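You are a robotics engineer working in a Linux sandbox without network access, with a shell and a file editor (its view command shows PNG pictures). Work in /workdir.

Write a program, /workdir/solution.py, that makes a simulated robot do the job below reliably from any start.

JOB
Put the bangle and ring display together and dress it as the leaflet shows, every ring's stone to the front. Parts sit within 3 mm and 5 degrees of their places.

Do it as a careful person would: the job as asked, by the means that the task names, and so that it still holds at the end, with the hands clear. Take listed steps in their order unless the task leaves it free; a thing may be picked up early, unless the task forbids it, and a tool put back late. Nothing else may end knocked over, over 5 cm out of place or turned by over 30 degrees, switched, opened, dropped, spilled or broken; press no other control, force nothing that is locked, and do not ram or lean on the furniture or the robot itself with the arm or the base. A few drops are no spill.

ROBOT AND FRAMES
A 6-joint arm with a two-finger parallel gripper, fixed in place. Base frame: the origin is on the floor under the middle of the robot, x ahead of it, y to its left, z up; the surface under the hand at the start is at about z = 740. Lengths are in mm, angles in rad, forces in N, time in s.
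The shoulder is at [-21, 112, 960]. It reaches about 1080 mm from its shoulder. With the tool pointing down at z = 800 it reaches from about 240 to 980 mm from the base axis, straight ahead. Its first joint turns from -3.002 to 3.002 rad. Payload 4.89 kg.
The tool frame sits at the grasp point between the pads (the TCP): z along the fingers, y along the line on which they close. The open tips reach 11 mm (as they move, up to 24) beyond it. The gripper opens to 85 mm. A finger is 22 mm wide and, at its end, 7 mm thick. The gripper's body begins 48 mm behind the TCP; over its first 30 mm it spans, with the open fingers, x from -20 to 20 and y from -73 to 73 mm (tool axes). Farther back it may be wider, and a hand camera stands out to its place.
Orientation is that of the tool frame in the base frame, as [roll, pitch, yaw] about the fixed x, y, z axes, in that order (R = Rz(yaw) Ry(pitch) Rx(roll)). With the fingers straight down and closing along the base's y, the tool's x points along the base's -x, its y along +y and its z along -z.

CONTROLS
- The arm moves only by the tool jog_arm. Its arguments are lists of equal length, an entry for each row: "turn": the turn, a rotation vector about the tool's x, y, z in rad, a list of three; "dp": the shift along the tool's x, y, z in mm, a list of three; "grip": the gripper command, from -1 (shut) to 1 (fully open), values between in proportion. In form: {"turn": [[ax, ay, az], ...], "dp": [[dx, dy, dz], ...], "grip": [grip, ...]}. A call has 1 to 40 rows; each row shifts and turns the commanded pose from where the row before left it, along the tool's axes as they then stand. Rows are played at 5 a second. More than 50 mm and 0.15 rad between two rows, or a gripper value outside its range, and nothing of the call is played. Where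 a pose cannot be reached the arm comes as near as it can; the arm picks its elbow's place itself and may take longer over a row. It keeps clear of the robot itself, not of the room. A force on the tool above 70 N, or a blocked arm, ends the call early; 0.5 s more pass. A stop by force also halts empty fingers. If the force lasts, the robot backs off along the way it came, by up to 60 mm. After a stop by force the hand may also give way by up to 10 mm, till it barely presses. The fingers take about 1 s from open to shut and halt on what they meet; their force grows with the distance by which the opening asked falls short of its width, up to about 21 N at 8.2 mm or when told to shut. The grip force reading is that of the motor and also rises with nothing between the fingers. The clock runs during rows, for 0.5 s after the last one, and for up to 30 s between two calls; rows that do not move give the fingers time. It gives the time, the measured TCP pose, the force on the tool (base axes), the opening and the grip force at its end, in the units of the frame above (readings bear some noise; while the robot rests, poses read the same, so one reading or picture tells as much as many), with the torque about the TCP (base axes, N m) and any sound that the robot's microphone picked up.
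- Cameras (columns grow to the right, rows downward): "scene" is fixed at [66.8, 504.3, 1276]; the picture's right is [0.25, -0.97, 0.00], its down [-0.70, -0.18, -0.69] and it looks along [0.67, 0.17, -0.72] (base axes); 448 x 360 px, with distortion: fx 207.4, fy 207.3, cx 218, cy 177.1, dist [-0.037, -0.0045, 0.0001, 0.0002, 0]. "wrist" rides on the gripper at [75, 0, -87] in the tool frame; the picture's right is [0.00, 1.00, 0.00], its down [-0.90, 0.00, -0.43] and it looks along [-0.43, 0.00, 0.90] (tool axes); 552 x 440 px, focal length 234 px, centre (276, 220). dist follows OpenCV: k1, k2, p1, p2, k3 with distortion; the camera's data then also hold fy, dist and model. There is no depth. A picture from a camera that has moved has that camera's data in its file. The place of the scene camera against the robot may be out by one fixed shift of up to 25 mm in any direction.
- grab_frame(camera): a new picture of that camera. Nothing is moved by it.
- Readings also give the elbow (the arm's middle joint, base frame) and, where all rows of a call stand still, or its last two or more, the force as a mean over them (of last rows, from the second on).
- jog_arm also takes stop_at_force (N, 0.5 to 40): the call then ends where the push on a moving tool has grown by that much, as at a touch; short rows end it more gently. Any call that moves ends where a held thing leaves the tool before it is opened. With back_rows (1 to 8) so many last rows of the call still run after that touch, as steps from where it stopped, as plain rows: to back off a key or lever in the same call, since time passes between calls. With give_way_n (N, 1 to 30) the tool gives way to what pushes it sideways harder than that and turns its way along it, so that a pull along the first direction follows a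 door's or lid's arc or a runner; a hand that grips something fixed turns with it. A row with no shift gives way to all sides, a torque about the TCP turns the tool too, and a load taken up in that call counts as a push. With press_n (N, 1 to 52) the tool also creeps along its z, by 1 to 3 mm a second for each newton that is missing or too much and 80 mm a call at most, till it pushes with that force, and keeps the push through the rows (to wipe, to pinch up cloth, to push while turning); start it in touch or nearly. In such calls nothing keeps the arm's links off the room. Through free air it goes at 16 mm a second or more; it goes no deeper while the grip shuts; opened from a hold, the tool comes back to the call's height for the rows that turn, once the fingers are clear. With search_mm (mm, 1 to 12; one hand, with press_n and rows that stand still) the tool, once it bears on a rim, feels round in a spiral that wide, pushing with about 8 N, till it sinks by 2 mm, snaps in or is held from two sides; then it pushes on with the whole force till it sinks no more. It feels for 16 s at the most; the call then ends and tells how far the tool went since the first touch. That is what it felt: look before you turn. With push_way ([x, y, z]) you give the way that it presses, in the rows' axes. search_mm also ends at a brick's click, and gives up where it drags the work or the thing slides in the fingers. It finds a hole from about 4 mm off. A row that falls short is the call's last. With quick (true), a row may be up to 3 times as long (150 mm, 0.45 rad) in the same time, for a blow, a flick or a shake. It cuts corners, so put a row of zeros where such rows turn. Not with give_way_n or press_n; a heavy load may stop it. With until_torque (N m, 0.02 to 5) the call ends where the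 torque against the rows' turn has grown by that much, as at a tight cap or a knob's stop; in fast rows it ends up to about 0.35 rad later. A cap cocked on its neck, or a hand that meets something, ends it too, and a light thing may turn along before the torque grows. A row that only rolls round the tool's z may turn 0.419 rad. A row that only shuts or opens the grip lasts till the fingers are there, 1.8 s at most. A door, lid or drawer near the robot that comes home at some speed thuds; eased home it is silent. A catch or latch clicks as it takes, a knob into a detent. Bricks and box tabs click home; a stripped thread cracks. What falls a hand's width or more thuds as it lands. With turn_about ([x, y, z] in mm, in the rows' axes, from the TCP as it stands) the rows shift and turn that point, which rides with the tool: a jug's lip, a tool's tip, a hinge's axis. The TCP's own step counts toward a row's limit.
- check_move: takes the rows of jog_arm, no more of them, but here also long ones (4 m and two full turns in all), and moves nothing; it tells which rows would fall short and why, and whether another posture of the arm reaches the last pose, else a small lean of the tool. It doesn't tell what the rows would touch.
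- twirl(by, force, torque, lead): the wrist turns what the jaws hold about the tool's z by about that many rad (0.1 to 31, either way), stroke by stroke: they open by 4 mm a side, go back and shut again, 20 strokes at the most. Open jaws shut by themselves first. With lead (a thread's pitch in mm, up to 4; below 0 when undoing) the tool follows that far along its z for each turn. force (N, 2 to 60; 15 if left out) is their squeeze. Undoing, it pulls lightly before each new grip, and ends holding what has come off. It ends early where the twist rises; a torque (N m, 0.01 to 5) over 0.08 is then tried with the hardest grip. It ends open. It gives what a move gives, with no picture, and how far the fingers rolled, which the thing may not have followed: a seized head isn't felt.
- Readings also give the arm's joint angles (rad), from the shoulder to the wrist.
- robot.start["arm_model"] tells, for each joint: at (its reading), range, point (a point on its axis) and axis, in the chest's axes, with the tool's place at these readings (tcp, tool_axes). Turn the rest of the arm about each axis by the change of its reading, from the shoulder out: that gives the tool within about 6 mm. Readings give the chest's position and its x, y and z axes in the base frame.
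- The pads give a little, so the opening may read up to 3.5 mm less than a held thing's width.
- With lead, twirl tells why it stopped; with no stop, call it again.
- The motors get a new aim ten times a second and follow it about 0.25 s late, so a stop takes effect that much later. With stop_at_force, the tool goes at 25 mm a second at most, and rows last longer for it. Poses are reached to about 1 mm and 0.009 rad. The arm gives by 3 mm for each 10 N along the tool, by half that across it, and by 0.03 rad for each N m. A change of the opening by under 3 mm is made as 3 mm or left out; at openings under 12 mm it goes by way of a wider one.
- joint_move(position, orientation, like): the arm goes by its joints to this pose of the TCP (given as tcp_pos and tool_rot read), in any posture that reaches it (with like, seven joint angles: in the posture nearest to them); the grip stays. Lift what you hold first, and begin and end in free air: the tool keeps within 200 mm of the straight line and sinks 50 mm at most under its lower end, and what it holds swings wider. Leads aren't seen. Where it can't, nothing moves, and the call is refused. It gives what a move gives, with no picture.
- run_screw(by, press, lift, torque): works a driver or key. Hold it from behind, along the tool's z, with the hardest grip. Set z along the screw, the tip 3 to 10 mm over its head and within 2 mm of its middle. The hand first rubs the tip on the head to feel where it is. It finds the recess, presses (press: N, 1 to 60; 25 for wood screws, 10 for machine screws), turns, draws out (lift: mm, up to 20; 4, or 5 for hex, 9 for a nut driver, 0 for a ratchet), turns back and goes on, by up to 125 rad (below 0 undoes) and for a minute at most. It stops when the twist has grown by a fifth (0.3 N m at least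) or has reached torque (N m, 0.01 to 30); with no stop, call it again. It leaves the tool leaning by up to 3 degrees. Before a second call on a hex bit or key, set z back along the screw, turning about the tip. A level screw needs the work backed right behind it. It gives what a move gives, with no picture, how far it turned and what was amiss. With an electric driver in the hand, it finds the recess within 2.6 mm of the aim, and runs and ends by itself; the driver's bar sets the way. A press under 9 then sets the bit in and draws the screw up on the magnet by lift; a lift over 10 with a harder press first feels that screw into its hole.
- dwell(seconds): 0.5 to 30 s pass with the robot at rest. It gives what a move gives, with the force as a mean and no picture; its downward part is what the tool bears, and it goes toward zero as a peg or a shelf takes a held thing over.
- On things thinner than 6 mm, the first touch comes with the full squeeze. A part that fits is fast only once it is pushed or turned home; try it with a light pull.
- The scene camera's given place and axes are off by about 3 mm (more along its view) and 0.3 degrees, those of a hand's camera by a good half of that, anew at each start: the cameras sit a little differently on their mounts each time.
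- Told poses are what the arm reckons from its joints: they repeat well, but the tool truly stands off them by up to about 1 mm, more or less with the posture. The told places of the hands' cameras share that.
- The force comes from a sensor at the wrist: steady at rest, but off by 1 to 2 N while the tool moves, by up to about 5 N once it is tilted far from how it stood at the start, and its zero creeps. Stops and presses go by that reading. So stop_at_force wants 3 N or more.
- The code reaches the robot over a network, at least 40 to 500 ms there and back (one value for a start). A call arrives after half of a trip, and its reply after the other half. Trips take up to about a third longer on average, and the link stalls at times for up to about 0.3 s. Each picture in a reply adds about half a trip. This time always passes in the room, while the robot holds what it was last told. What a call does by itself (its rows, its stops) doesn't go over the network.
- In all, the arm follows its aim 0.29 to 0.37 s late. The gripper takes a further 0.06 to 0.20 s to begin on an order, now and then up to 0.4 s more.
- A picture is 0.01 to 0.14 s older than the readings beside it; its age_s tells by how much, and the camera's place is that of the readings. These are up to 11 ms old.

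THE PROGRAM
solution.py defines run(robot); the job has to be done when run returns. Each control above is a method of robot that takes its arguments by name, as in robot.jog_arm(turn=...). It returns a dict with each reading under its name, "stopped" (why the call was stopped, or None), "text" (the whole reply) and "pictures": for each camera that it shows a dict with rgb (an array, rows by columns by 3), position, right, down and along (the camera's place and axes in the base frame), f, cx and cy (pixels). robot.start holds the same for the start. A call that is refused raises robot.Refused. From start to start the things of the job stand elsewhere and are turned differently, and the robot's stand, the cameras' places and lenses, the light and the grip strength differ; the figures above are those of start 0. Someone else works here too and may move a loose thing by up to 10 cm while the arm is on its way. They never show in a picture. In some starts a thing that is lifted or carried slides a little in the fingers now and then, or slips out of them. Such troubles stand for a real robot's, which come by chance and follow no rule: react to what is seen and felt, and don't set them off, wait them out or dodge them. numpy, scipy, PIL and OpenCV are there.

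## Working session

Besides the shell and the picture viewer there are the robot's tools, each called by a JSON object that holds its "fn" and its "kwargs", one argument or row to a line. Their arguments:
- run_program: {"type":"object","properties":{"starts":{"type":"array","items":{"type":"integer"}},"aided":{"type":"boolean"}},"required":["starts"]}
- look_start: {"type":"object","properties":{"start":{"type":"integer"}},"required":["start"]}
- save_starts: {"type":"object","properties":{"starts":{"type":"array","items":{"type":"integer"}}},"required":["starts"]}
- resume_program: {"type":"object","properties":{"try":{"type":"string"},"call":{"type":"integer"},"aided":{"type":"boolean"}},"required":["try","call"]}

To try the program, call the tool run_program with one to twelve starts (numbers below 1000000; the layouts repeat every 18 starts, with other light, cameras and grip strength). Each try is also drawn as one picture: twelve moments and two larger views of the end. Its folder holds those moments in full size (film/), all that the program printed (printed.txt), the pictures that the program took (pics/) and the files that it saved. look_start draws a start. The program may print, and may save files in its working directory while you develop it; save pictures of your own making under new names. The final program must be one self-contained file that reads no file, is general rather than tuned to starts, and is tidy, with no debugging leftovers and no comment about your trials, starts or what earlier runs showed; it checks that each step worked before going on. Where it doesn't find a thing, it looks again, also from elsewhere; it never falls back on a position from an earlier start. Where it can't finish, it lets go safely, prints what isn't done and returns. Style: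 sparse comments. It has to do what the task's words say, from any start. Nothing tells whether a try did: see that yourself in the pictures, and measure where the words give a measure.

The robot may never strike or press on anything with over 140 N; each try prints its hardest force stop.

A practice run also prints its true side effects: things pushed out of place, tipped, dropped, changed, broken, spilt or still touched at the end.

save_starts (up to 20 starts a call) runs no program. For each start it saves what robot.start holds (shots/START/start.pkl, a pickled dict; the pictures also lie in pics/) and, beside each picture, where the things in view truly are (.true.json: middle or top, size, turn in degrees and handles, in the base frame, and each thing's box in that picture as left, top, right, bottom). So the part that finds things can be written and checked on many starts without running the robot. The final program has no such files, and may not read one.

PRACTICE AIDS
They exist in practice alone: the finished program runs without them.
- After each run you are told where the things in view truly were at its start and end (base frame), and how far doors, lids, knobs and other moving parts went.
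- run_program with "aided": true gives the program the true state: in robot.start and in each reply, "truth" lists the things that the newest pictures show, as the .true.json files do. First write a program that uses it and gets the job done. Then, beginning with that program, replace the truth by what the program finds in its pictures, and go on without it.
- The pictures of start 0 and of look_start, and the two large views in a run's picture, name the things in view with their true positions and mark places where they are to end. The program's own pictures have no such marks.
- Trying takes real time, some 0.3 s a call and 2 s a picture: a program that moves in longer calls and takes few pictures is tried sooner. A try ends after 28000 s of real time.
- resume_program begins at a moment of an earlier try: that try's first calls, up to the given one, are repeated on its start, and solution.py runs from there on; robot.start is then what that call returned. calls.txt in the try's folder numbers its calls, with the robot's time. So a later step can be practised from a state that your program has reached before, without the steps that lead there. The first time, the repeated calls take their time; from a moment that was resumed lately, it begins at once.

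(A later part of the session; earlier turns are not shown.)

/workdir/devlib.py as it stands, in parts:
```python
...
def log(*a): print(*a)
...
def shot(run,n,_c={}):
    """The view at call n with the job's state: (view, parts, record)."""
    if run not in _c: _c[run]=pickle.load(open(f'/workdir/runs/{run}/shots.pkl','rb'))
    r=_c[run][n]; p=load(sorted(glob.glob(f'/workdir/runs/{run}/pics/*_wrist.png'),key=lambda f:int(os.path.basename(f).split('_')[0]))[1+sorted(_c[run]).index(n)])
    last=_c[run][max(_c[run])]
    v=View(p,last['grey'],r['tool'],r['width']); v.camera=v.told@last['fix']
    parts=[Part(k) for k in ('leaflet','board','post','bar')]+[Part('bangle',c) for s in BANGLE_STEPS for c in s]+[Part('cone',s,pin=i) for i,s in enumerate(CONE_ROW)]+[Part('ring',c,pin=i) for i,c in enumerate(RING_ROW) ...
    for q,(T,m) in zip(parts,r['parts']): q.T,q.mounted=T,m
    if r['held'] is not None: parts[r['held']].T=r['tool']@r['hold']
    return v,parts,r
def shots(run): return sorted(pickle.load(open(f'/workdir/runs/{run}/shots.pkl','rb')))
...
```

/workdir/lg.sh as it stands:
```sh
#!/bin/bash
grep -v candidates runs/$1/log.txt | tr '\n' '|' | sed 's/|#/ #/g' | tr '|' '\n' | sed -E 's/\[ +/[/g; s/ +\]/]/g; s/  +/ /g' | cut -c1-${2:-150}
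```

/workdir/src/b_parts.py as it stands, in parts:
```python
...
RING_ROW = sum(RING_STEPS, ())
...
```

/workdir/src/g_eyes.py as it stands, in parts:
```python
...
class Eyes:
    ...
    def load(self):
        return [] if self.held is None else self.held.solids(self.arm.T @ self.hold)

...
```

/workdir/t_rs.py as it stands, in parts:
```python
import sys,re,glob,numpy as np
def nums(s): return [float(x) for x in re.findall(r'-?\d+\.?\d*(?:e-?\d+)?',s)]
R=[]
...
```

```bash
cd /workdir && python brief.py 022 | cut -c1-440; ./lg.sh 022_start2 150 | sed -n '/pick bar/,/pick gilt/p' | grep -v -E "HELD|sight|shut| at " | head -30; grep -h -E "^ (wall|front)" runs/022_start11/log.txt | tr '\n' ' '
```

```text
== 022_start0 done 1093.4
  #43 take post 4.8 24 23.9
  #136 HELD gilt bangle [-1.54 0.99 1.93] [-0.96 0.79 2.57] 91
  #144 MISS gilt bangle [-4.33 -0.08 0.11] 4.3 0.3
  #146 MISS gilt bangle [-4.1 -0.2 0.6] 4.1 0.1
  #240 HELD green bangle [-2.32 0.03 2.22] [-1.58 -0.17 2.58] 92
  #519 FINAL board [-0.21 1.19] pop(-0.5 0.2 0.0 y0 t180) bab(0.2 -0.4 0.0 y0 t0) gib(1.1 0.3 0.5 y0 t90) reb(0.0 -0.4 0.5 y0 t90) grb(-0.5 0.1 0.5 y0 t90) blb(0.9 0.4 0.5 y0 t90) shc(0.5 0.4 0.0 t0) mec(-0.3 0.4 0.0 t0) tac(0.4 0.6 0.0 t0) mec(0.3 -0.0 0.0 t0) shc(0.2 0.8 0.0 t0) orr(-0.0 0.7 0.0 y0 t1) blr(0.6 0.8 -0.4 y1 t2) pur(0.6 0.2 0.2 y1 t3) grr(0.5 1.0 -0.4 y0 t3)
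  picks 22 {'stand': 0, 'search': 5}
== 022_start11 done 1354.1
  #53 FIND green ring None
  #96 take bar -60.0 24 23.6
  #107 HELD bar [-3.75 0.27 0.37] [-4.33 0.25 0.64] 0
  #109 HELD bar [-4.16 -0.78 0.58] [-4.75 -0.8 0.84] 0
  #124 HELD bar [-3.12 -0.7 0.18] [-2.9 -0.29 0.68] 0
  #145 HELD gilt bangle [-2.13 -0.54 -2.36] [-1.61 -0.21 -1.87] 0
  #170 HELD gilt bangle [-4.02 0.33 3. ] [-4.38 0.39 3.62] 93
  #178 MISS gilt bangle [-2.25 -0.03 0.06] 2.3 0.4
  #181 MISS gilt bangle [-2.28 -0.06 0.36] 2.3 0.3
  #254 HELD green bangle [-1.99 0.22 -3.07] [-1.76 0.43 -2.16] 0
  #278 HELD green bangle [-3.8 0.05 2.23] [-3.22 0.23 2.77] 93
  #303 HELD blue bangle [-2.27 0.65 -1.93] [-2.49 0.73 -1.52] 0
  #323 HELD blue bangle [-2.8 0.68 0.88] [-2.8 0.7 0.79] 90
  #346 HELD short cone [-2.55 -0.74 -1.48] [-2.3 -0.09 -1.72] 0
  #348 HELD short cone [-2.52 0.45 -1.55] [-2.27 1.1 -1.79] 0
  #472 MISS orange ring [0.52 -0.09 -0.37] 0.6 4.5
  #517 MISS purple ring [0.31 -0.11 0.16] 0.3 2.8
  #555 MISS pink ring [0.07 -0.24 0.45] 0.2 3.6
  #558 MISS pink ring [-0.12 -0.25 0.69] 0.7 2.6
  #570 MISS orange ring [0.21 -0.01 -0.34] 0.3 4.2
  #574 MISS purple ring [0.42 0.16 -0.39] 0.5 3.3
  #578 MISS pink ring [0.29 -0.19 1.13] 0.6 4.5
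  #578 FINAL board [-1.12 0.96] pop(0.2 1.1 0.0 y0 t0) bab(0.1 -0.3 0.0 y0 t0) gib(0.9 0.8 -0.5 y0 t90) reb(-0.6 -0.0 0.5 y0 t90) grb(0.7 1.0 0.5 y0 t90) blb(1.0 -0.4 -0.5 y0 t90) shc(-0.0 1.0 0.0 t0) mec(0.1 1.1 0.0 t0) tac(-0.6 0.5 0.0 t0) mec(-0.5 0.6 0.0 t0) shc(-0.4 0.6 0.0 t0) orr(-1.0 1.5 0.0 y-2 t1) blr(-0.9 1.5 -0.4 y-1 t2) pur(-0.2 0.8 0.2 y-2 t2) grr(-0.1 0.9 -0.4 y-1 t1)
  picks 28 {'stand': 0, 'search': 5}
== 022_start2 done 1143.1
  #58 align 0.42 [1.12 0.17 0.36] [-0.08]
  #97 TROUBLE bar the bar does not go in
  #161 HELD gilt bangle [-1.33 0.4 2.36] [-1.08 0.22 2.1 ] 92
  #169 MISS gilt bangle [-2.52 0.03 0.07] 2.5 0.9
  #171 MISS gilt bangle [-2.72 0.12 0.3 ] 2.7 0.6
  #259 HELD green bangle [-1.86 -0.36 3.5 ] [-1.82 -0.04 3.94] 92
  #267 MISS green bangle [2.51 -0.37 0.03] 2.5 0.3
  #269 MISS green bangle [2.48 -0.54 0.24] 2.6 0.3
  #280 HELD green bangle [-1.49 0.06 2.37] [-1.01 -0.28 3.04] 92
  #563 FINAL board [0.44 0.45] pop(0.1 -0.0 0.0 y0 t0) bab(0.1 -0.0 0.0 y0 t0) gib(0.5 0.3 -0.5 y0 t90) reb(0.3 0.5 -0.5 y0 t90) grb(0.7 0.0 -0.5 y1 t90) blb(0.1 0.8 0.5 y1 t90) shc(0.3 -0.5 0.0 t0) mec(0.7 -0.5 0.0 t0) tac(0.3 0.2 0.0 t0) mec(0.7 0.3 0.0 t0) shc(0.3 0.9 0.0 t0) orr(0.1 -0.2 0.0 y1 t0) blr(1.1 0.6 -0.4 y1 t2) pur(0.1 0.5 0.2 y0 t0) grr(0.5 0.6 -0.4 y0 t2)
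  picks 23 {'stand': 0, 'search': 7}
== 022_start3 done 1068.6
  #57 align 0.4 [1.25 0.66 -0.18] [-0.01]
  #64 align 0.42 [1.39 0.7 -0.14] [-0.07]
  #127 HELD gilt bangle [-1.68 0.41 2.19] [-1.31 0.06 2.74] 92
  #205 HELD green bangle [-1.94 -0.13 2.25] [-2.07 -0.27 2.73] 92
  #226 align 0.44 [1.52 0.98 4.03] [0.01]
  #317 HELD tall cone [3.36 1.23 2.14] [3.25 0.56 2.82] 7
  #319 HELD tall cone [3.27 1.08 1.97] [3.15 0.41 2.66] 7
  #391 MISS orange ring [0.12 -0.19 -0.15] 0.3 2.6
  #489 FINAL board [0.55 0.88] pop(0.2 0.2 0.0 y0 t0) bab(0.2 0.2 0.0 y0 t0) gib(-1.0 -0.2 0.5 y0 t90) reb(1.3 0.7 -0.5 y0 t90) grb(1.7 -0.2 0.5 y0 t90) blb(1.5 0.6 0.5 y-1 t90) shc(0.1 1.2 0.0 t0) mec(0.0 0.9 0.0 t0) tac(0.6 -0.1 0.0 t0) mec(-0.3 0.4 0.0 t0) shc(-0.4 0.1 0.0 t0) orr(0.1 0.8 0.0 y-1 t1) blr(-0.1 0.5 -0.4 y0 t2) pur(-0.2 0.3 0.2 y-1 t5) grr(0.4 0.7 -0.4 y0 t3)
  picks 20 {'stand': 1, 'search': 4}
== 022_start9 done 1214.6
  #126 HELD gilt bangle [-1.66 0.01 3.46] [-0.91 0.04 4.28] 93
  #134 MISS gilt bangle [-2.7 -0.18 0.04] 2.7 1.0
  #136 MISS gilt bangle [-3.19 -0.16 0.24] 3.2 0.2
  #231 HELD green bangle [-2.64 0.2 3.27] [-3.17 0.44 3.39] 92
  #411 MISS orange ring [-0. 0.12 0.91] 0.7 3.0
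  #509 FINAL board [-0.27 -0.99] pop(0.4 0.2 0.0 y0 t0) bab(-0.3 -0.5 0.0 y0 t0) gib(0.6 -0.2 0.5 y0 t90) reb(1.6 -0.7 0.5 y0 t90) grb(1.8 0.4 -0.5 y0 t90) blb(0.4 -1.3 -0.5 y0 t90) shc(-0.3 0.9 0.0 t0) mec(0.4 0.1 0.0 t0) tac(-0.4 -0.8 0.0 t0) mec(0.2 -0.3 0.0 t0) shc(0.1 -0.4 0.0 t0) orr(0.6 1.3 0.0 y1 t0) blr(-0.2 0.4 0.6 y0 t0) pur(-0.3 0.2 -0.8 y0 t3) grr(-0.4 0.1 -0.4 y0 t0)
  picks 23 {'stand': 0, 'search': 5}
pick bar 23.3 tilt 0 0 #74
 hold bar w 46.0 0 [1. 1.] [-0.1 -0.83 -0.08] [0. 0. -0.]
 hold bar w 46.0 0 [0.94 0.94] [0.91 -0.22 0.74] [-0. 0. -0.]
 align 0.75 [-1.04 -3.83 0.25] [-0.45]
 push 6 [0.49 0.63 22.02] [0.2 -0.5 0.9]
 search None [1.29 0.83 22.22] [-1.8 0.2 8.7] #89
 hold bar w 46.0 0 [0.96 0.97] [1.17 -0.49 0.96] [0. 0. 0.]
 hold bar w 46.0 0 [0.91 0.91] [0.45 -0.09 0.37] [0. 0. 0.]
 align 0.81 [-0.52 -2.84 0.14] [-0.42]
 push 6 [0.31 0.02 21.69] [0. 0.6 2.4]
 search None [-3.19 5.12 22.29] [-0.8 -4.2 7.9] #97
 hold bar w 46.0 0 [0.83 0.84] [0.22 0.05 0.18] [0. 0. 0.]
TROUBLE bar the bar does not go in #100
 hold bar w 46.0 0 [0.8 0.8] [0.14 -0.18 0.12] [0. 0. 0.]
 hold bar w 46.0 0 [0.85 0.87] [0.35 -0.13 0.28] [-0. -0. -0.]
 released 0.01 0.93
pick bar 23.9 tilt 0 0 #110
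 hold bar w 46.0 0 [0.9 0.89] [-0.01 -0.93 -0.01] [-0. 0. -0.]
 hold bar w 46.0 0 [0.96 0.96] [0.06 -0.31 0.05] [-0. -0. -0.]
 align 0.79 [-0.62 -1.92 0.13] [-0.32]
 push 6 [0.73 0.2 20.54] [-0.2 -0.2 -0.3]
 search stopped in row 2: it sank and bears again, or is held from two sides; the commanded pose is now the measured one [1.13 -0.8 0.14] [-0.3 -0.2 2
 push 25 [0.1 -0.4 0.04] [-0.4 -0.2 2.4] #127
 released 0.01 0.94 #129
 align 0.95 [-0.42 -2.1 -0.37] [-0.52]
 MISS bar [-0.01 0.12 1.02] 0.7 0.4
 TRUE bar [1.74 -1.24 -0.] -0.1 0
pick gilt bangle 23.4 tilt 45 47 #132
 front -135.06374639628748 270.0 0.21  wall 90 790.0 0.08  wall 180 540.0 0.21  wall 270 600.0 0.04  wall 90 785.0 0.06  wall 180 540.0 0.22  wall 270 580.0 0.04 
```

```bash
cd /workdir && cat > t_tilt.py <<'EOF'
from devlib import *
import sys
np.set_printoptions(precision=1,suppress=True,linewidth=200)
def nums(s): return [float(x) for x in re.findall(r'-?\d+\.?\d*(?:e-?\d+)?',s)]
rows=[]
for d in sorted(sum((glob.glob(f'runs/{p}*') for p in sys.argv[1:]),[])):
    run=d[5:]; S=pickle.load(open(d+'/shots.pkl','rb')); n=0; st=None; cur=None
    for l in open(d+'/log.txt'):
        if l[0]=='#': n=int(l[1:])
        if l.startswith('pick') and ' ring' in l: cur=dict(c=l.split()[1],tilt=nums(l)[-1])
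        if cur is None: continue
        if l.startswith(' HELD'): cur['held']=nums(l); cur['n']=n
        if l.startswith('  seated'): v=nums(l[l.index('['):]); cur['off'],cur['F']=np.array(v[:3]),np.array(v[3:6])
        if l.startswith(' MISS') and 'F' in cur: cur['miss']=nums(l)[-1]
        if l.startswith(' TRUE') and 'F' in cur:
            r=S[cur['n']]; B=r['parts'][1][0][:3,:3]
            rows.append((nums(l)[-1],run[2:],cur['c'],'hand %d'%cur['tilt'],'heldtilt %s'%(cur.get('held',[9])[-1]),'off',B.T@cur['off'],'F',B.T@cur['F'],'miss',cur.get('miss'),'yaw',nums(l)[-2])); cur=None
rows.sort(key=lambda r:-r[0])
for r in rows[:16]+rows[-8:]: print(*r)
print(np.bincount([int(min(r[0],180-r[0])) for r in rows]))
for c in RING_ROW: print(c,np.mean([min(r[0],180-r[0]) for r in rows if r[2]==c] or [0]).round(1),end=' ')
EOF
python t_tilt.py 019_start4 019_start5 020_start1 020_start6 020_start8 021 022; python - <<'EOF'
import pickle
S=pickle.load(open('/workdir/runs/022_start3/shots.pkl','rb')); r=S[max(S)]
print([t for t in r['truth'] if 'purple' in t['name']])
EOF
```

```text
[{'name': 'purple enamel ring', 'centre': [385.0, 403.0, 817.0], 'size': [23.0, 31.0, 9.0], 'yaw': -45.0, 'tilt': 5, 'foot_top_z': [811.0, 823.0]}]Traceback (most recent call last):
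  File "/workdir/t_tilt.py", line 16, in <module>
    r=S[cur['n']]; B=r['parts'][1][0][:3,:3]
        ~~~^^^^^
KeyError: 'n'
```

```bash
cd /workdir && ls && wc -l src/*.py
```

```text
bar_e.npy
base.py
brief.py
devlib.py
e1.py
e2.py
e3.py
e4.py
e5.py
e6.py
e7.py
e8.py
e9.py
ed.py
h_aided.py
h_full.py
h_log.py
h_rings.py
h_s2.py
h_survey.py
held.py
leaf.pkl
lg.sh
mkresume.py
mont.py
pics
rect.py
runs
shots
solution.py
src
src_old1
src_old2
src_old3
src_old4
src_old5
start0
t_al.py
t_al2.py
t_bang.py
t_bar.py
t_cal.py
t_cal2.py
t_cal3.py
t_cal4.py
t_col.py
t_cone.py
t_dim.py
t_edge.py
t_find.py
t_find2.py
t_fit.py
t_hand.py
t_hold.py
t_kin.py
t_leaf.py
t_map.py
t_plan.py
t_ring.py
t_ring2.py
t_round.py
t_round2.py
t_rs.py
t_search.py
t_show.py
t_surv.py
t_tilt.py
t_tmp.py
t_v1.py
t_wall.py
util.py
v
walls.pkl
   219 src/a_geom.py
   114 src/b_parts.py
   302 src/c_arm.py
   323 src/d_vision.py
   168 src/e_find.py
   176 src/f_plan.py
   369 src/g_eyes.py
   279 src/h_hands.py
   241 src/i_job.py
    10 src/j_run.py
  2201 total
```

```bash
cd /workdir && cat src/a_geom.py src/b_parts.py src/c_arm.py
```

```text
"""Builds the bangle and ring display and dresses it as its leaflet shows."""
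import copy
import itertools
import re
from contextlib import contextmanager, suppress
from functools import lru_cache

import cv2
import numpy as np
from scipy.spatial.transform import Rotation

TABLE = 740.0
X, Y, Z = np.eye(3)


class Trouble(Exception):
    """A step did not work out."""


# ---------------------------------------------------------------- geometry

def unit(v):
    return np.asarray(v, float) / np.linalg.norm(v)


def pose(p=(0, 0, 0), R=None):
    T = np.eye(4)
    T[:3, 3] = p
    if R is not None:
        T[:3, :3] = R
    return T


def shift(x=0.0, y=0.0, z=0.0):
    return pose((x, y, z))


def spin(axis, degrees):
    return pose(R=cv2.Rodrigues(np.asarray(axis, float) * np.radians(degrees))[0])


def inv(T):
    return pose(-T[:3, :3].T @ T[:3, 3], T[:3, :3].T)


def apply(T, P):
    return np.asarray(P, float) @ T[:3, :3].T + T[:3, 3]


def rotvec(R):
    return Rotation.from_matrix(R[:3, :3]).as_rotvec()


def angle(a, b):
    return np.degrees(np.arccos(np.clip(unit(a) @ unit(b), -1, 1)))


def apart(A, B):
    return np.linalg.norm(A[:3, 3] - B[:3, 3])


def heading(v):
    return np.degrees(np.arctan2(v[1], v[0]))


def flat(x, y, yaw, z=0.0):
    return shift(x, y, TABLE + z) @ spin(Z, yaw)


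def blend(A, B, t):
    turn = Rotation.from_rotvec(t * rotvec(inv(A) @ B)).as_matrix()
    return pose(A[:3, 3] + t * (B[:3, 3] - A[:3, 3]), A[:3, :3] @ turn)


def circle(radius, z, n=32):
    a = np.arange(n) * 2 * np.pi / n
    return np.stack([radius * np.cos(a), radius * np.sin(a), np.full(n, float(z))], 1)


class Box:
    def __init__(self, size, at=None, colour=None, rounding=0.0):
        self.half, self.rounding = np.array(size, float) / 2, rounding
        self.at = np.eye(4) if at is None else at
        self.colour = colour
        bulges = [unit(v) * rounding for v in itertools.product((0, 1), repeat=3) if any(v)] if rounding else [0]
        self.corners = np.array([signs * (self.half - rounding + bulge)
                                 for signs in itertools.product((-1, 1), repeat=3) for bulge in bulges])
        self.reach = np.linalg.norm(self.half)

    def distance(self, P):
        d = np.abs(P) - self.half + self.rounding
        return np.linalg.norm(np.maximum(d, 0), axis=-1) + np.minimum(d.max(-1), 0) - self.rounding

    def skin(self, step):
        axes = [np.linspace(-h, h, int(np.ceil(2 * h / step)) + 1) for h in self.half]
        P = np.stack(np.meshgrid(*axes), -1).reshape(-1, 3)
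        return P[self.distance(P) > -1e-6]


class Dome(Box):
    """Half an egg with these semi-axes, bulging towards -y."""

    def __init__(self, axes, at, colour):
        super().__init__(2 * np.array(axes), at, colour)
        hoops = np.vstack([circle(np.cos(a), -np.sin(a), 20) for a in np.linspace(0, 1.4, 6)])
        self.corners = hoops[:, (0, 2, 1)] * self.half

    def distance(self, P):
        return np.maximum((np.linalg.norm(P / self.half, axis=-1) - 1) * self.half.min(), P[..., 1])

    def skin(self, step):
        return self.corners[::7]


class Round:
    """A cylinder, cone, barrel or tube along z, with radius low at its foot and high at its top, which may be rounded."""

    def __init__(self, low, high, length, at=None, colour=None, bore=0.0, belly=0.0, rounding=0.0):
        self.low, self.high, self.h, self.bore, self.belly = low, high, length / 2, bore, belly
        self.at = np.eye(4) if at is None else at
        self.colour = colour
        levels = np.linspace(-self.h, self.h, 5 if belly else 2)
        hoops = [(self.radius(z), z) for z in levels]
        if rounding:
            hoops[-1:] = [(high - rounding * (1 - np.cos(a)), self.h - rounding * (1 - np.sin(a)))
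                          for a in np.linspace(0, np.pi / 2, 5)]
        self.corners = np.vstack([circle(r, z) for r, z in hoops])
        self.reach = np.hypot(max(low, high) + belly, self.h)

    def radius(self, z):
        t = np.clip(z / self.h, -1, 1)
        return self.low + (self.high - self.low) * (t + 1) / 2 + self.belly * (1 - t * t)

    def distance(self, P):
        r = np.hypot(P[..., 0], P[..., 1])
        side = r - self.radius(P[..., 2])
        if self.bore:
            side = np.maximum(side, self.bore - r)
        end = np.abs(P[..., 2]) - self.h
        outside = np.hypot(np.maximum(side, 0), np.maximum(end, 0))
        return outside + np.minimum(np.maximum(side, end), 0)

    def skin(self, step):
        levels = np.linspace(-self.h, self.h, int(np.ceil(2 * self.h / step)) + 1)
        hoops = [(self.radius(z), z) for z in levels]
        for z in (-self.h, self.h):
            hoops += [(r, z) for r in np.arange(self.bore, self.radius(z), step)]
        return np.vstack([circle(r, z, int(2 * np.pi * r / step) + 3) for r, z in hoops])


def skin(solids, step):
    return np.vstack([apply(s.at, s.skin(step)) for s in solids])


def placed(solids, T):
    return [(s, T @ s.at) for s in solids]


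def moved(solid, T):
    solid = copy.copy(solid)
    solid.at = T @ solid.at
    return solid


def distance(solids, P, far=60.0):
    """Distance of each point from the nearest of the placed solids, capped at far."""
    d = np.full(len(P), far)
    low, high = P.min(0), P.max(0)
    for s, T in solids:
        c = T[:3, 3]
        if np.linalg.norm(np.maximum(np.maximum(low - c, c - high), 0)) < s.reach + far:
            d = np.minimum(d, s.distance((P - c) @ T[:3, :3]))
    return d


# ---------------------------------------------------------------- the hand

def tip(width):
    """How far the finger tips reach beyond the TCP."""
    return float(np.interp(width, (0, 21, 30, 47, 60, 74, 85), (24, 24, 23.4, 21.3, 18.6, 15, 11)))


def link(a, b, depth, thickness):
    """A finger link between two (y, z) points."""
    a, b = np.array([0, *a]), np.array([0, *b])
    along = unit(b - a)
    at = pose((a + b) / 2, np.array([X, np.cross(along, X), along]).T)
    return Box((depth, thickness, np.linalg.norm(b - a) + thickness * 0.7), at)


@lru_cache(None)
def hand(width):
    y, z = width / 2, tip(width)
    knee = (53 + 0.14 * width, -58 - 0.32 * width)
    finger = [Box((22, 7, 38), shift(0, y + 3.5, z - 19)),
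              link((y + 7, z - 19), (y + 24, z - 50), 14, 9),
              link((y + 7, z - 40), (y + 24, z - 51), 27, 12),
              link((y + 8, z - 44), (13, -78), 39, 13),
              link((y + 25, z - 51), knee, 27, 13),
              link((31, -84), knee, 20, 13)]
    mirrored = [Box(2 * s.half, spin(Z, 180) @ s.at) for s in finger]
    return finger + mirrored + [Box((40, 44, 14), shift(z=-55)),
                                Box((40, 76, 20), shift(z=-70)),
                                Round(39, 39, 88, shift(z=-126)),
                                Box((26, 40, 44), shift(-46, 0, -97)),
                                Box((44, 14, 14), shift(54, 0, -109) @ spin(Y, -25.5)),
                                Box((28, 40, 26), shift(80, 0, -97) @ spin(Y, -25.5))]


OPEN_PADS = [Box((22, 1.2, 26), shift(0, y, -2), 'black') for y in (-43.1, 43.1)]


@lru_cache(None)
def hand_skin(width):
    """Points on the hand, and the room that each should be given."""
    solids = hand(width)
    room = [0, 1, 2, 2, 3, 3] * 2 + [2, 3, 4, 5, 5, 6]
    points = [skin([s], 6 + 1.5 * r) for s, r in zip(solids, room)]
    return np.vstack(points), np.concatenate([np.full(len(p), r) for p, r in zip(points, room)])


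# ---------------------------------------------------------------- the kit
# Board axes: x along the row of pins, y towards the socket, so the front is -y.

BOARD_TOP, PIN_HEIGHT, PIN_Y, SOCKET_Y = 30.0, 13.0, -48.0, 50.0
PIN_X = (-112.0, -56.0, 0.0, 56.0, 112.0)
POST_BODY, TENON, BLOCK, BAR_HALF, BAR_RADIUS = 120.0, 22.0, 46.0, 128.0, 22.0
BANGLE_RADIUS, BANGLE_BORE, BANGLE_WIDTH = 37.0, 32.5, 15.0
CONE_RADIUS, CONE_FOOT, CONE_LOW, CONE_HIGH = 15.4, 16.5, 13.0, 3.0
RING_RADIUS, RING_BORE, RING_HEIGHT = 11.5, 9.0, 9.0
CONE_HEIGHTS = {'short': 52.0, 'medium': 68.0, 'tall': 84.0}

# What the leaflet shows, in its order: places along the bar, and the pins from the left.
BANGLE_STEPS = ({'gilt': -54.0, 'red': 54.0}, {'green': -97.0, 'blue': 97.0})
CONE_ROW = ('short', 'medium', 'tall', 'medium', 'short')
RING_STEPS = (('orange', 'blue'), ('purple',), ('green', 'pink'))
RING_ROW = sum(RING_STEPS, ())


@lru_cache(None)
def shape(kind, variant=None):
    if kind == 'board':
        pins = [Round(2.5, 2.5, PIN_HEIGHT, shift(x, PIN_Y, BOARD_TOP + PIN_HEIGHT / 2)) for x in PIN_X]
        return [Box((300, 170, BOARD_TOP), shift(z=BOARD_TOP / 2), 'wood', 1.5)] + pins
    if kind == 'post':
        tenons = [Box((16, 16, TENON), shift(z=s * (POST_BODY + TENON) / 2), 'beech', 1.0) for s in (-1, 1)]
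        return [Box((28, 28, POST_BODY), None, 'wood', 1.5)] + tenons
    if kind == 'bar':
        arm = BAR_HALF - BLOCK / 2
        arms = [Round(BAR_RADIUS, BAR_RADIUS, arm, spin(Y, turn) @ shift(z=BAR_HALF - arm / 2), 'cream', rounding=7.0)
                for turn in (-90, 90)]
        return [Box((BLOCK,) * 3, None, 'wood', 2.5)] + arms
    if kind == 'bangle':
        return [Round(35.6, 35.6, BANGLE_WIDTH, None, variant + ' glossy', BANGLE_BORE, 1.7)]
    if kind == 'cone':
        h = CONE_HEIGHTS[variant] - 1
        return [Round(CONE_RADIUS, CONE_RADIUS, CONE_FOOT, shift(z=CONE_FOOT / 2), 'wood'),
                Round(CONE_LOW, CONE_HIGH, h - CONE_FOOT, shift(z=(h + CONE_FOOT) / 2), 'cream')]
    if kind == 'ring':
        facets = [Box((13.5, 3, 0.1), shift(0, -12.5, z), 'silver shiny') for z in (-4.3, 4.3)]
        return [Round(11.1, 11.1, RING_HEIGHT, None, variant + ' shiny', RING_BORE, 0.7),
                Box((13.5, 3, 8.6), shift(y=-12.5)), Dome((5.7, 5, 3.8), shift(y=-14), variant + ' glossy')] + facets
    if kind == 'leaflet':
        return [Box((423, 2, 303), spin(X, -29.6) @ shift(0, 1, 151.5), 'paper'),
                Box((423, 165, 2), shift(0, 82.5, 1))]
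    raise ValueError(kind)


class Part:
    def __init__(self, kind, variant=None, T=None, pin=None):
        self.kind, self.variant, self.T, self.pin = kind, variant, T, pin
        self.shape = shape(kind, variant)
        self.mounted = False
        self.last = None

    def __str__(self):
        return f'{self.variant} {self.kind}' if self.variant else self.kind

    def solids(self, T=None):
        return placed(self.shape, self.T if T is None else T)

    @property
    def skin(self):
        return part_skin(self.kind, self.variant)


@lru_cache(None)
def part_skin(kind, variant):
    return skin(shape(kind, variant), 5 if kind in ('ring', 'cone') else 8)


@lru_cache(None)
def symmetries(kind):
    """The turns that leave a part looking the same."""
    yaws = {'post': 90, 'bar': 180, 'bangle': 15, 'cone': 15}.get(kind, 360)
    flips = (0, 180) if kind in ('post', 'bangle', 'ring') else (0,)
    return [spin(Y, flip) @ spin(Z, yaw) for flip in flips for yaw in range(0, 360, yaws)]


def most_like(T, place, kind):
    """Of the poses that a part of this kind can have at a place, the one turned most like T."""
    return max((place @ S for S in symmetries(kind)), key=lambda P: np.sum(P[:3, :3] * T[:3, :3]))


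def home(part):
    """Where a part belongs, in the board's frame."""
    bar = shift(0, SOCKET_Y, BOARD_TOP + POST_BODY + BLOCK / 2)
    if part.kind == 'post':
        return shift(0, SOCKET_Y, BOARD_TOP + POST_BODY / 2)
    if part.kind == 'bar':
        return bar
    if part.kind == 'bangle':
        return on_bar({**BANGLE_STEPS[0], **BANGLE_STEPS[1]}[part.variant])
    if part.kind == 'cone':
        return shift(PIN_X[part.pin], PIN_Y, BOARD_TOP)
    return on_cone(part.pin)


def on_cone(pin):
    """A ring seated on the cone of this pin, in the board's frame."""
    rise = (CONE_HEIGHTS[CONE_ROW[pin]] - CONE_FOOT) * (CONE_LOW - RING_BORE) / (CONE_LOW - CONE_HIGH)
    return shift(PIN_X[pin], PIN_Y, BOARD_TOP + CONE_FOOT + rise + RING_HEIGHT / 2 - 1.2)


def on_bar(x):
    """A bangle hanging from the bar, in the board's frame."""
    return shift(x, SOCKET_Y, BOARD_TOP + POST_BODY + BLOCK / 2 + BAR_RADIUS - BANGLE_BORE) @ spin(Y, 90)


def near(part, T, tolerance):
    """Whether the part stands at T, to within tolerance at every point."""
    P = np.array([(0, 0, 0), (0, 0, 37.0)]) if part.kind in ('bangle', 'cone') else part.skin
    return np.linalg.norm(apply(part.T, P) - apply(T, P), axis=1).max() < tolerance


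# ---------------------------------------------------------------- the arm

class Linkage:
    """Kinematics of the six joints, elbow up and wrist unflipped."""

    def __init__(self, start):
        model = start['arm_model']
        self.joints = [i for i, (low, high) in enumerate(model['range']) if high > low]
        self.low, self.high = np.array(model['range'])[self.joints].T
        P, axes = (np.array(model[key])[self.joints] for key in ('point', 'axis'))
        self.base = P[0] + start['chest position']
        self.upper, self.fore = (np.linalg.norm(np.cross(P[i + 1] - P[i], axes[1])) for i in (1, 2))
        self.side = (P[4] - P[0]) @ axes[1]
        self.wrist = abs((P[5] - P[3]) @ axes[4])
        self.length = abs((model['tcp'] - P[4]) @ axes[5])

    def chain(self, q):
        e = np.array([np.cos(q[0]), np.sin(q[0]), 0])
        n = np.array([-e[1], e[0], 0])
        elbow = self.base + self.upper * (e * np.sin(q[1]) + Z * np.cos(q[1]))
        knuckle = elbow + self.fore * (e * np.sin(q[1] + q[2]) + Z * np.cos(q[1] + q[2]))
        rise = q[3] - q[1] - q[2]
        u = e * np.cos(rise) + Z * np.sin(rise)
        z = (e * np.sin(rise) - Z * np.cos(rise)) * np.sin(q[4]) + n * np.cos(q[4])
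        return n, u, z, elbow, knuckle, knuckle + self.side * n + self.wrist * u

    def forward(self, q):
        _, u, z, _, _, wrist = self.chain(q)
        x = -u * np.cos(q[5]) - np.cross(z, u) * np.sin(q[5])
        return pose(wrist + self.length * z, np.array([x, np.cross(z, x), z]).T)

    def inverse(self, T, spare=0.06):
        x, z = T[:3, 0], T[:3, 2]
        w = T[:3, 3] - self.length * z - self.base
        r = np.hypot(w[0], w[1])
        if r < self.side + 40:
            return None
        pan = np.arctan2(w[1], w[0]) - np.arcsin(self.side / r)
        e = np.array([np.cos(pan), np.sin(pan), 0])
        n = np.array([-e[1], e[0], 0])
        if abs(z @ n) > 0.95:
            return None
        u = unit(np.cross(z, n))
        a, b = (w - self.wrist * u) @ e, (w - self.wrist * u)[2]
        c = (a * a + b * b - self.upper ** 2 - self.fore ** 2) / (2 * self.upper * self.fore)
        if abs(c) > 1 or u @ e < -0.3:
            return None
        elbow = np.arccos(c)
        lift = np.arctan2(a, b) - np.arctan2(self.fore * np.sin(elbow), self.upper + self.fore * c)
        q = np.array([pan, lift, elbow, lift + elbow + np.arctan2(u[2], u @ e), np.arccos(z @ n),
                      np.arctan2(-x @ np.cross(z, u), -x @ u)])
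        return q if np.all((q > self.low + spare) & (q < self.high - spare)) else None

    @staticmethod
    def mast_room(q):
        """How much farther the upper arm may lean back before it meets the mast behind the robot."""
        return q[1] - np.interp(q[0], (-2.1, -1.7, 0.1, 0.5, 0.9, 1.2, 1.5, 1.8, 2.1, 2.4),
                                (0.4, -0.6, -0.6, -0.34, -0.26, -0.23, -0.14, -0.05, 0.07, 0.3))

    def spheres(self, q):
        """Centres and radii that cover the upper arm and forearm, and the wrist."""
        n, u, z, elbow, knuckle, wrist = self.chain(q)

        def string(*runs):
            P = [np.linspace(a, b, count) for a, b, count, _ in runs]
            return np.vstack(P), np.concatenate([np.full(count, r) for _, _, count, r in runs])

        corner = knuckle + self.side * n
        inner = string((self.base - 150 * Z, self.base + 20 * Z, 4, 75),
                       (self.base + 138 * n, elbow + 138 * n, 11, 62),
                       (elbow - 20 * n, elbow + 138 * n, 4, 62))
        forearm = string((elbow, knuckle, 13, 46))
        outer = string((knuckle - 25 * n, corner, 6, 47), (corner - 25 * u, wrist, 5, 47),
                       (wrist - 25 * z, wrist + 70 * z, 4, 44))
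        return inner, forearm, outer


class Arm:
    """Moves the robot and keeps its latest readings."""

    def __init__(self, robot):
        self.robot = robot
        self.links = Linkage(robot.start)
        self.read(robot.start)
        self.aim, self.trail, self.grip = self.T, [], 1.0
        self.mount = inv(self.T) @ camera_pose(robot.start['pictures']['wrist'])

    def read(self, reply):
        self.reply = reply
        self.T = pose(reply['tcp_pos'], Rotation.from_euler('xyz', reply['tool_rot']).as_matrix())
        self.q = np.array(reply['joint angles'])[self.links.joints]
        self.width = reply['width']
        self.force = np.array(reply['force'])
        return reply['stopped']

    def rows(self, poses):
        steps = [inv(a) @ b for a, b in zip([self.aim] + poses, poses)]
        return {'turn': [rotvec(s).tolist() for s in steps], 'dp': [s[:3, 3].tolist() for s in steps],
                'grip': [self.grip] * len(steps)}

    def follow(self, poses, **options):
        """Plays one row for each pose; returns why it stopped, or None."""
        for i in range(0, len(poses), 40):
            chunk = poses[i:i + 40]
            stopped = self.read(self.robot.jog_arm(**self.rows(chunk), **options))
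            if not stopped and 'out of reach' in self.reply['text']:
                stopped = 'a pose is out of reach'
            self.aim = self.T if stopped or 'press_n' in options else chunk[-1]
            if stopped:
                return stopped
        if np.linalg.norm(self.force) < 8:
            self.aim = blend(self.aim, self.T, 0.15 if apart(self.aim, self.T) < 4 else 1.0)
        return None

    def refused(self, path):
        """The first posture of a joint path that the robot's own body rules out, or None."""
        shares = np.linspace(0, 1, 36 // (len(path) - 1) + 1)[1:]
        postures = [a + (b - a) * t for a, b in zip(path, path[1:]) for t in shares]
        if any(self.links.mast_room(q) < 0.1 or q[2] > 2.4 for q in postures):
            with suppress(self.robot.Refused):
                reply = self.robot.check_move(**self.rows([self.links.forward(q) for q in postures]))
                row = re.search(r'fall short: row (\d+)', reply['text'])
                return postures[int(row.group(1)) - 1] if row else None
        return None

    def line(self, T, step=25.0, rest=1, **options):
        D = inv(self.aim) @ T
        n = int(max(np.linalg.norm(D[:3, 3]) / step, np.linalg.norm(rotvec(D)) / 0.1)) + 1
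        return self.follow([blend(self.aim, T, (i + 1) / n) for i in range(n)] + [T] * rest, **options)

    def run_path(self, path, T):
        """Follows a joint path that ends at the pose T, easing in and out of each corner."""
        poses = []
        for a, b in zip(path, path[1:]):
            probe = [self.links.forward(a + (b - a) * t) for t in np.linspace(0, 1, 13)]
            steps = [inv(A) @ B for A, B in zip(probe, probe[1:])]
            rate = max(max(np.linalg.norm(s[:3, 3]) / 44, np.linalg.norm(rotvec(s)) / 0.13) for s in steps)
            n = int(12 * rate) + 3
            speed = np.minimum(np.minimum(np.arange(1, n + 1), np.arange(n, 0, -1)), 2.0)
            poses += [self.links.forward(a + (b - a) * t) for t in np.cumsum(speed) / speed.sum()]
        self.trail = [self.aim] + poses
        return self.follow(poses[:-1] + [T, T])

    def retrace(self):
        """After a stop, goes a little way back along the path last run."""
        reached = np.argmin([apart(T, self.T) + 150 * np.linalg.norm(rotvec(inv(T) @ self.T)) for T in self.trail])
        for T in self.trail[:max(reached, 1)][:-4:-1]:
            self.line(T)

    def jaws(self, opening):
        self.grip = float(np.clip(opening / 42.5 - 1, -1, 1))
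        return self.follow([self.aim] * 2)


# ---------------------------------------------------------------- room and routes

class Room:
    """What stands where, and how much room that leaves the arm."""

    def __init__(self, links):
        self.links = links
        self.parts = []
        self.ground = None
        self.barred, self.walls = [], []
        self.fixed = placed([Box((390, 380, 200))], shift(-5, 0, links.base[2] - 260))

    def solids(self, without=()):
        return self.fixed + [s for p in self.parts if p not in without and p.T is not None for s in p.solids()]

    @staticmethod
    def unlike(a, b):
        return np.linalg.norm((a - b) * (1, 1, 1, 0.4, 0.4, 0.2))

    def bar(self, q, now):
        """Rules out the postures round q, but not the present one."""
        self.barred.append((q, min(0.25, 0.8 * self.unlike(q, now))))

    def allows(self, q, spare=0.0):
        return (q is not None and self.links.mast_room(q) > spare
                and all(self.unlike(q, centre) > radius for centre, radius in self.barred))

    def mark_ground(self):
        """Notes the stretch of table that the kit covers."""
        P = np.vstack([apply(T, s.corners) for p in self.parts if p.T is not None for s, T in p.solids()])
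        self.ground = cv2.convexHull(P[:, :2].astype(np.float32))

    def on_ground(self, points):
        return all(cv2.pointPolygonTest(self.ground, (float(x), float(y)), True) > -40 for x, y, _ in points)

    def stray(self, points):
        """How far the points lie outside the space between the robot and the kit."""
        if self.ground is None:
            return 0.0
        around = circle(300, 0, 8)[:, None, :2] + self.links.base[:2]
        fence = cv2.convexHull(np.vstack([self.ground, around]).astype(np.float32))
        return max(0.0, *(-cv2.pointPolygonTest(fence, (float(p[0]), float(p[1])), True) for p in points))

    def gap(self, T, width, solids, load=None, q=None):
        """Least clearance of arm, hand and load at the tool pose T: from things, and from the table."""
        q = self.links.inverse(T) if q is None else q
        if q is None:
            return -99.0, -99.0
        points, room = hand_skin(int(round(width)))
        P = apply(T, points)
        things, table = (distance(solids, P) - room).min(), (P[:, 2] - room).min() - TABLE
        if load is not None:
            L = apply(T, load)
            things = min(things, distance(solids, L).min())
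            P = np.vstack([P[::5], L[::3]])
        else:
            P = P[::5]
        inner, forearm, outer = self.links.spheres(q)
        C, r = (np.concatenate(v) for v in zip(inner, forearm, outer))
        things = min(things, (distance(solids, C[4:], 130.0) - r[4:]).min() - 4)
        table = min(table, (C[4:, 2] - r[4:]).min() - TABLE - 12)
        for W in self.walls:
            things = min(things, W[:3, 3] @ W[:3, 0] - max((P @ W[:3, 0]).max(), (C @ W[:3, 0] + r).max()) - 10)
        for A, spare, (B, radii) in ((P, 12, inner), (P, 8, forearm), (outer[0], 60, inner)):
            things = min(things, (np.linalg.norm(A[:, None] - B, axis=2) - radii).min() - spare)
        return things, table

    def raised(self, q, height):
        """A posture higher by height, drawn in or pushed out as far as its reach asks."""
        T = shift(z=height) @ self.links.forward(q)
        inward = unit((self.links.base - T[:3, 3]) * (1, 1, 0))
        for pull in sorted(range(-220, 240, 20), key=abs):
            r = self.links.inverse(pose(inward * pull) @ T, 0.0)
            if self.allows(r, 0.08) and r[2] > min(q[2], 0.45) and abs(r[5] - q[5]) < 1.5:
                return r
        return q


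class Route:
    """A joint path with room to spare that keeps well above the table between its ends, where it can."""

    MARGIN = 22.0

    def __init__(self, room, start, goal, width, load):
        self.room, self.links, self.solids = room, room.links, room.solids()
        self.start, self.goal, self.width, self.load = start, goal, width, load
        self.ends = [self.gaps(q) for q in (start, goal)]
        self.height, self.known = 0.0, {}

    def gaps(self, q):
        T = self.links.forward(q)
        things, table = self.room.gap(T, self.width, self.solids, self.load, q)
        if self.load is not None:
            table = min(table, apply(T, self.load)[:, 2].min() - TABLE)
        return T[:3, 3], things, table

    def free(self, q):
        """Whether a posture has room enough; close to the ends it needs little more than they have."""
        point, things, table = self.gaps(q)
        room = min(self.MARGIN, *(0.7 * min(*gaps, self.MARGIN) - 1.5 + 0.12 * np.linalg.norm(point - end)
                                  for end, *gaps in self.ends))
        rise = min(self.height, *(above - 30 + 0.8 * np.linalg.norm((point - end)[:2]) for end, _, above in self.ends))
        return things >= room and table >= max(room, rise) and self.room.allows(q)

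    def passable(self, a, b):
        key = a.tobytes() + b.tobytes()
            turn = np.abs(b - a)
            n = int((apart(self.links.forward(a), self.links.forward(b)) + 130 * turn[3:].sum() + 150 * turn[:3].sum()) / 22) + 2
            self.known[key] = all(self.free(a + (b - a) * i / n) for i in sorted(range(1, n), key=lambda i: i % 4))

    def arch(self, a, b):
        """A path from a to b that goes straight, or up, across and down."""
        for level in TABLE + np.array([0, 80, 130, 170, 220, 290, 360]):
            rises = [(q, level - self.links.forward(q)[2, 3]) for q in (a, b)]
            path = [a, *(self.room.raised(q, rise) for q, rise in rises if rise > 0), b]
            if all(self.passable(*leg) for leg in zip(path, path[1:])):
                return path
        return None

    def exits(self, q):
        """The posture q, and roomy ones that can be reached straight from it."""
        random, T, found = np.random.default_rng(len(self.room.barred)), self.links.forward(q), []
        for size in np.tile((0.5, 1.0, 1.5), 30):
            step = random.normal(0, 45, 3) + (0, 0, 50) - T[:3, 2] * random.uniform(0, 90)
            r = self.links.inverse(pose(size * step) @ T @ spin(unit(random.normal(size=3)), size * random.uniform(0, 20)))
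            if r is not None and abs(r[5] - q[5]) < 1.5 and len(found) < 16 and self.free(r) and self.passable(q, r):
                found.append(r)
        return [q] + sorted(found, key=lambda r: 20 * self.room.unlike(q, r) - min(self.gaps(r)[1:]))[:7]

    def detour(self):
        pairs = itertools.product(enumerate(self.exits(self.start)), enumerate(self.exits(self.goal)))
        for (_, a), (_, b) in sorted(pairs, key=lambda pair: pair[0][0] + pair[1][0]):
            path = self.arch(a, b)
            if path:
                return [self.start, *path, self.goal]
        return None

    def find(self):
        for height in (95.0, 0.0):
            self.height, self.known = height, {}
            path = self.arch(self.start, self.goal) or self.detour()
            if path:
                return [q for q, before in zip(path[:-1], [None] + path) if q is not before and q is not self.goal] + [self.goal]
        return None
```

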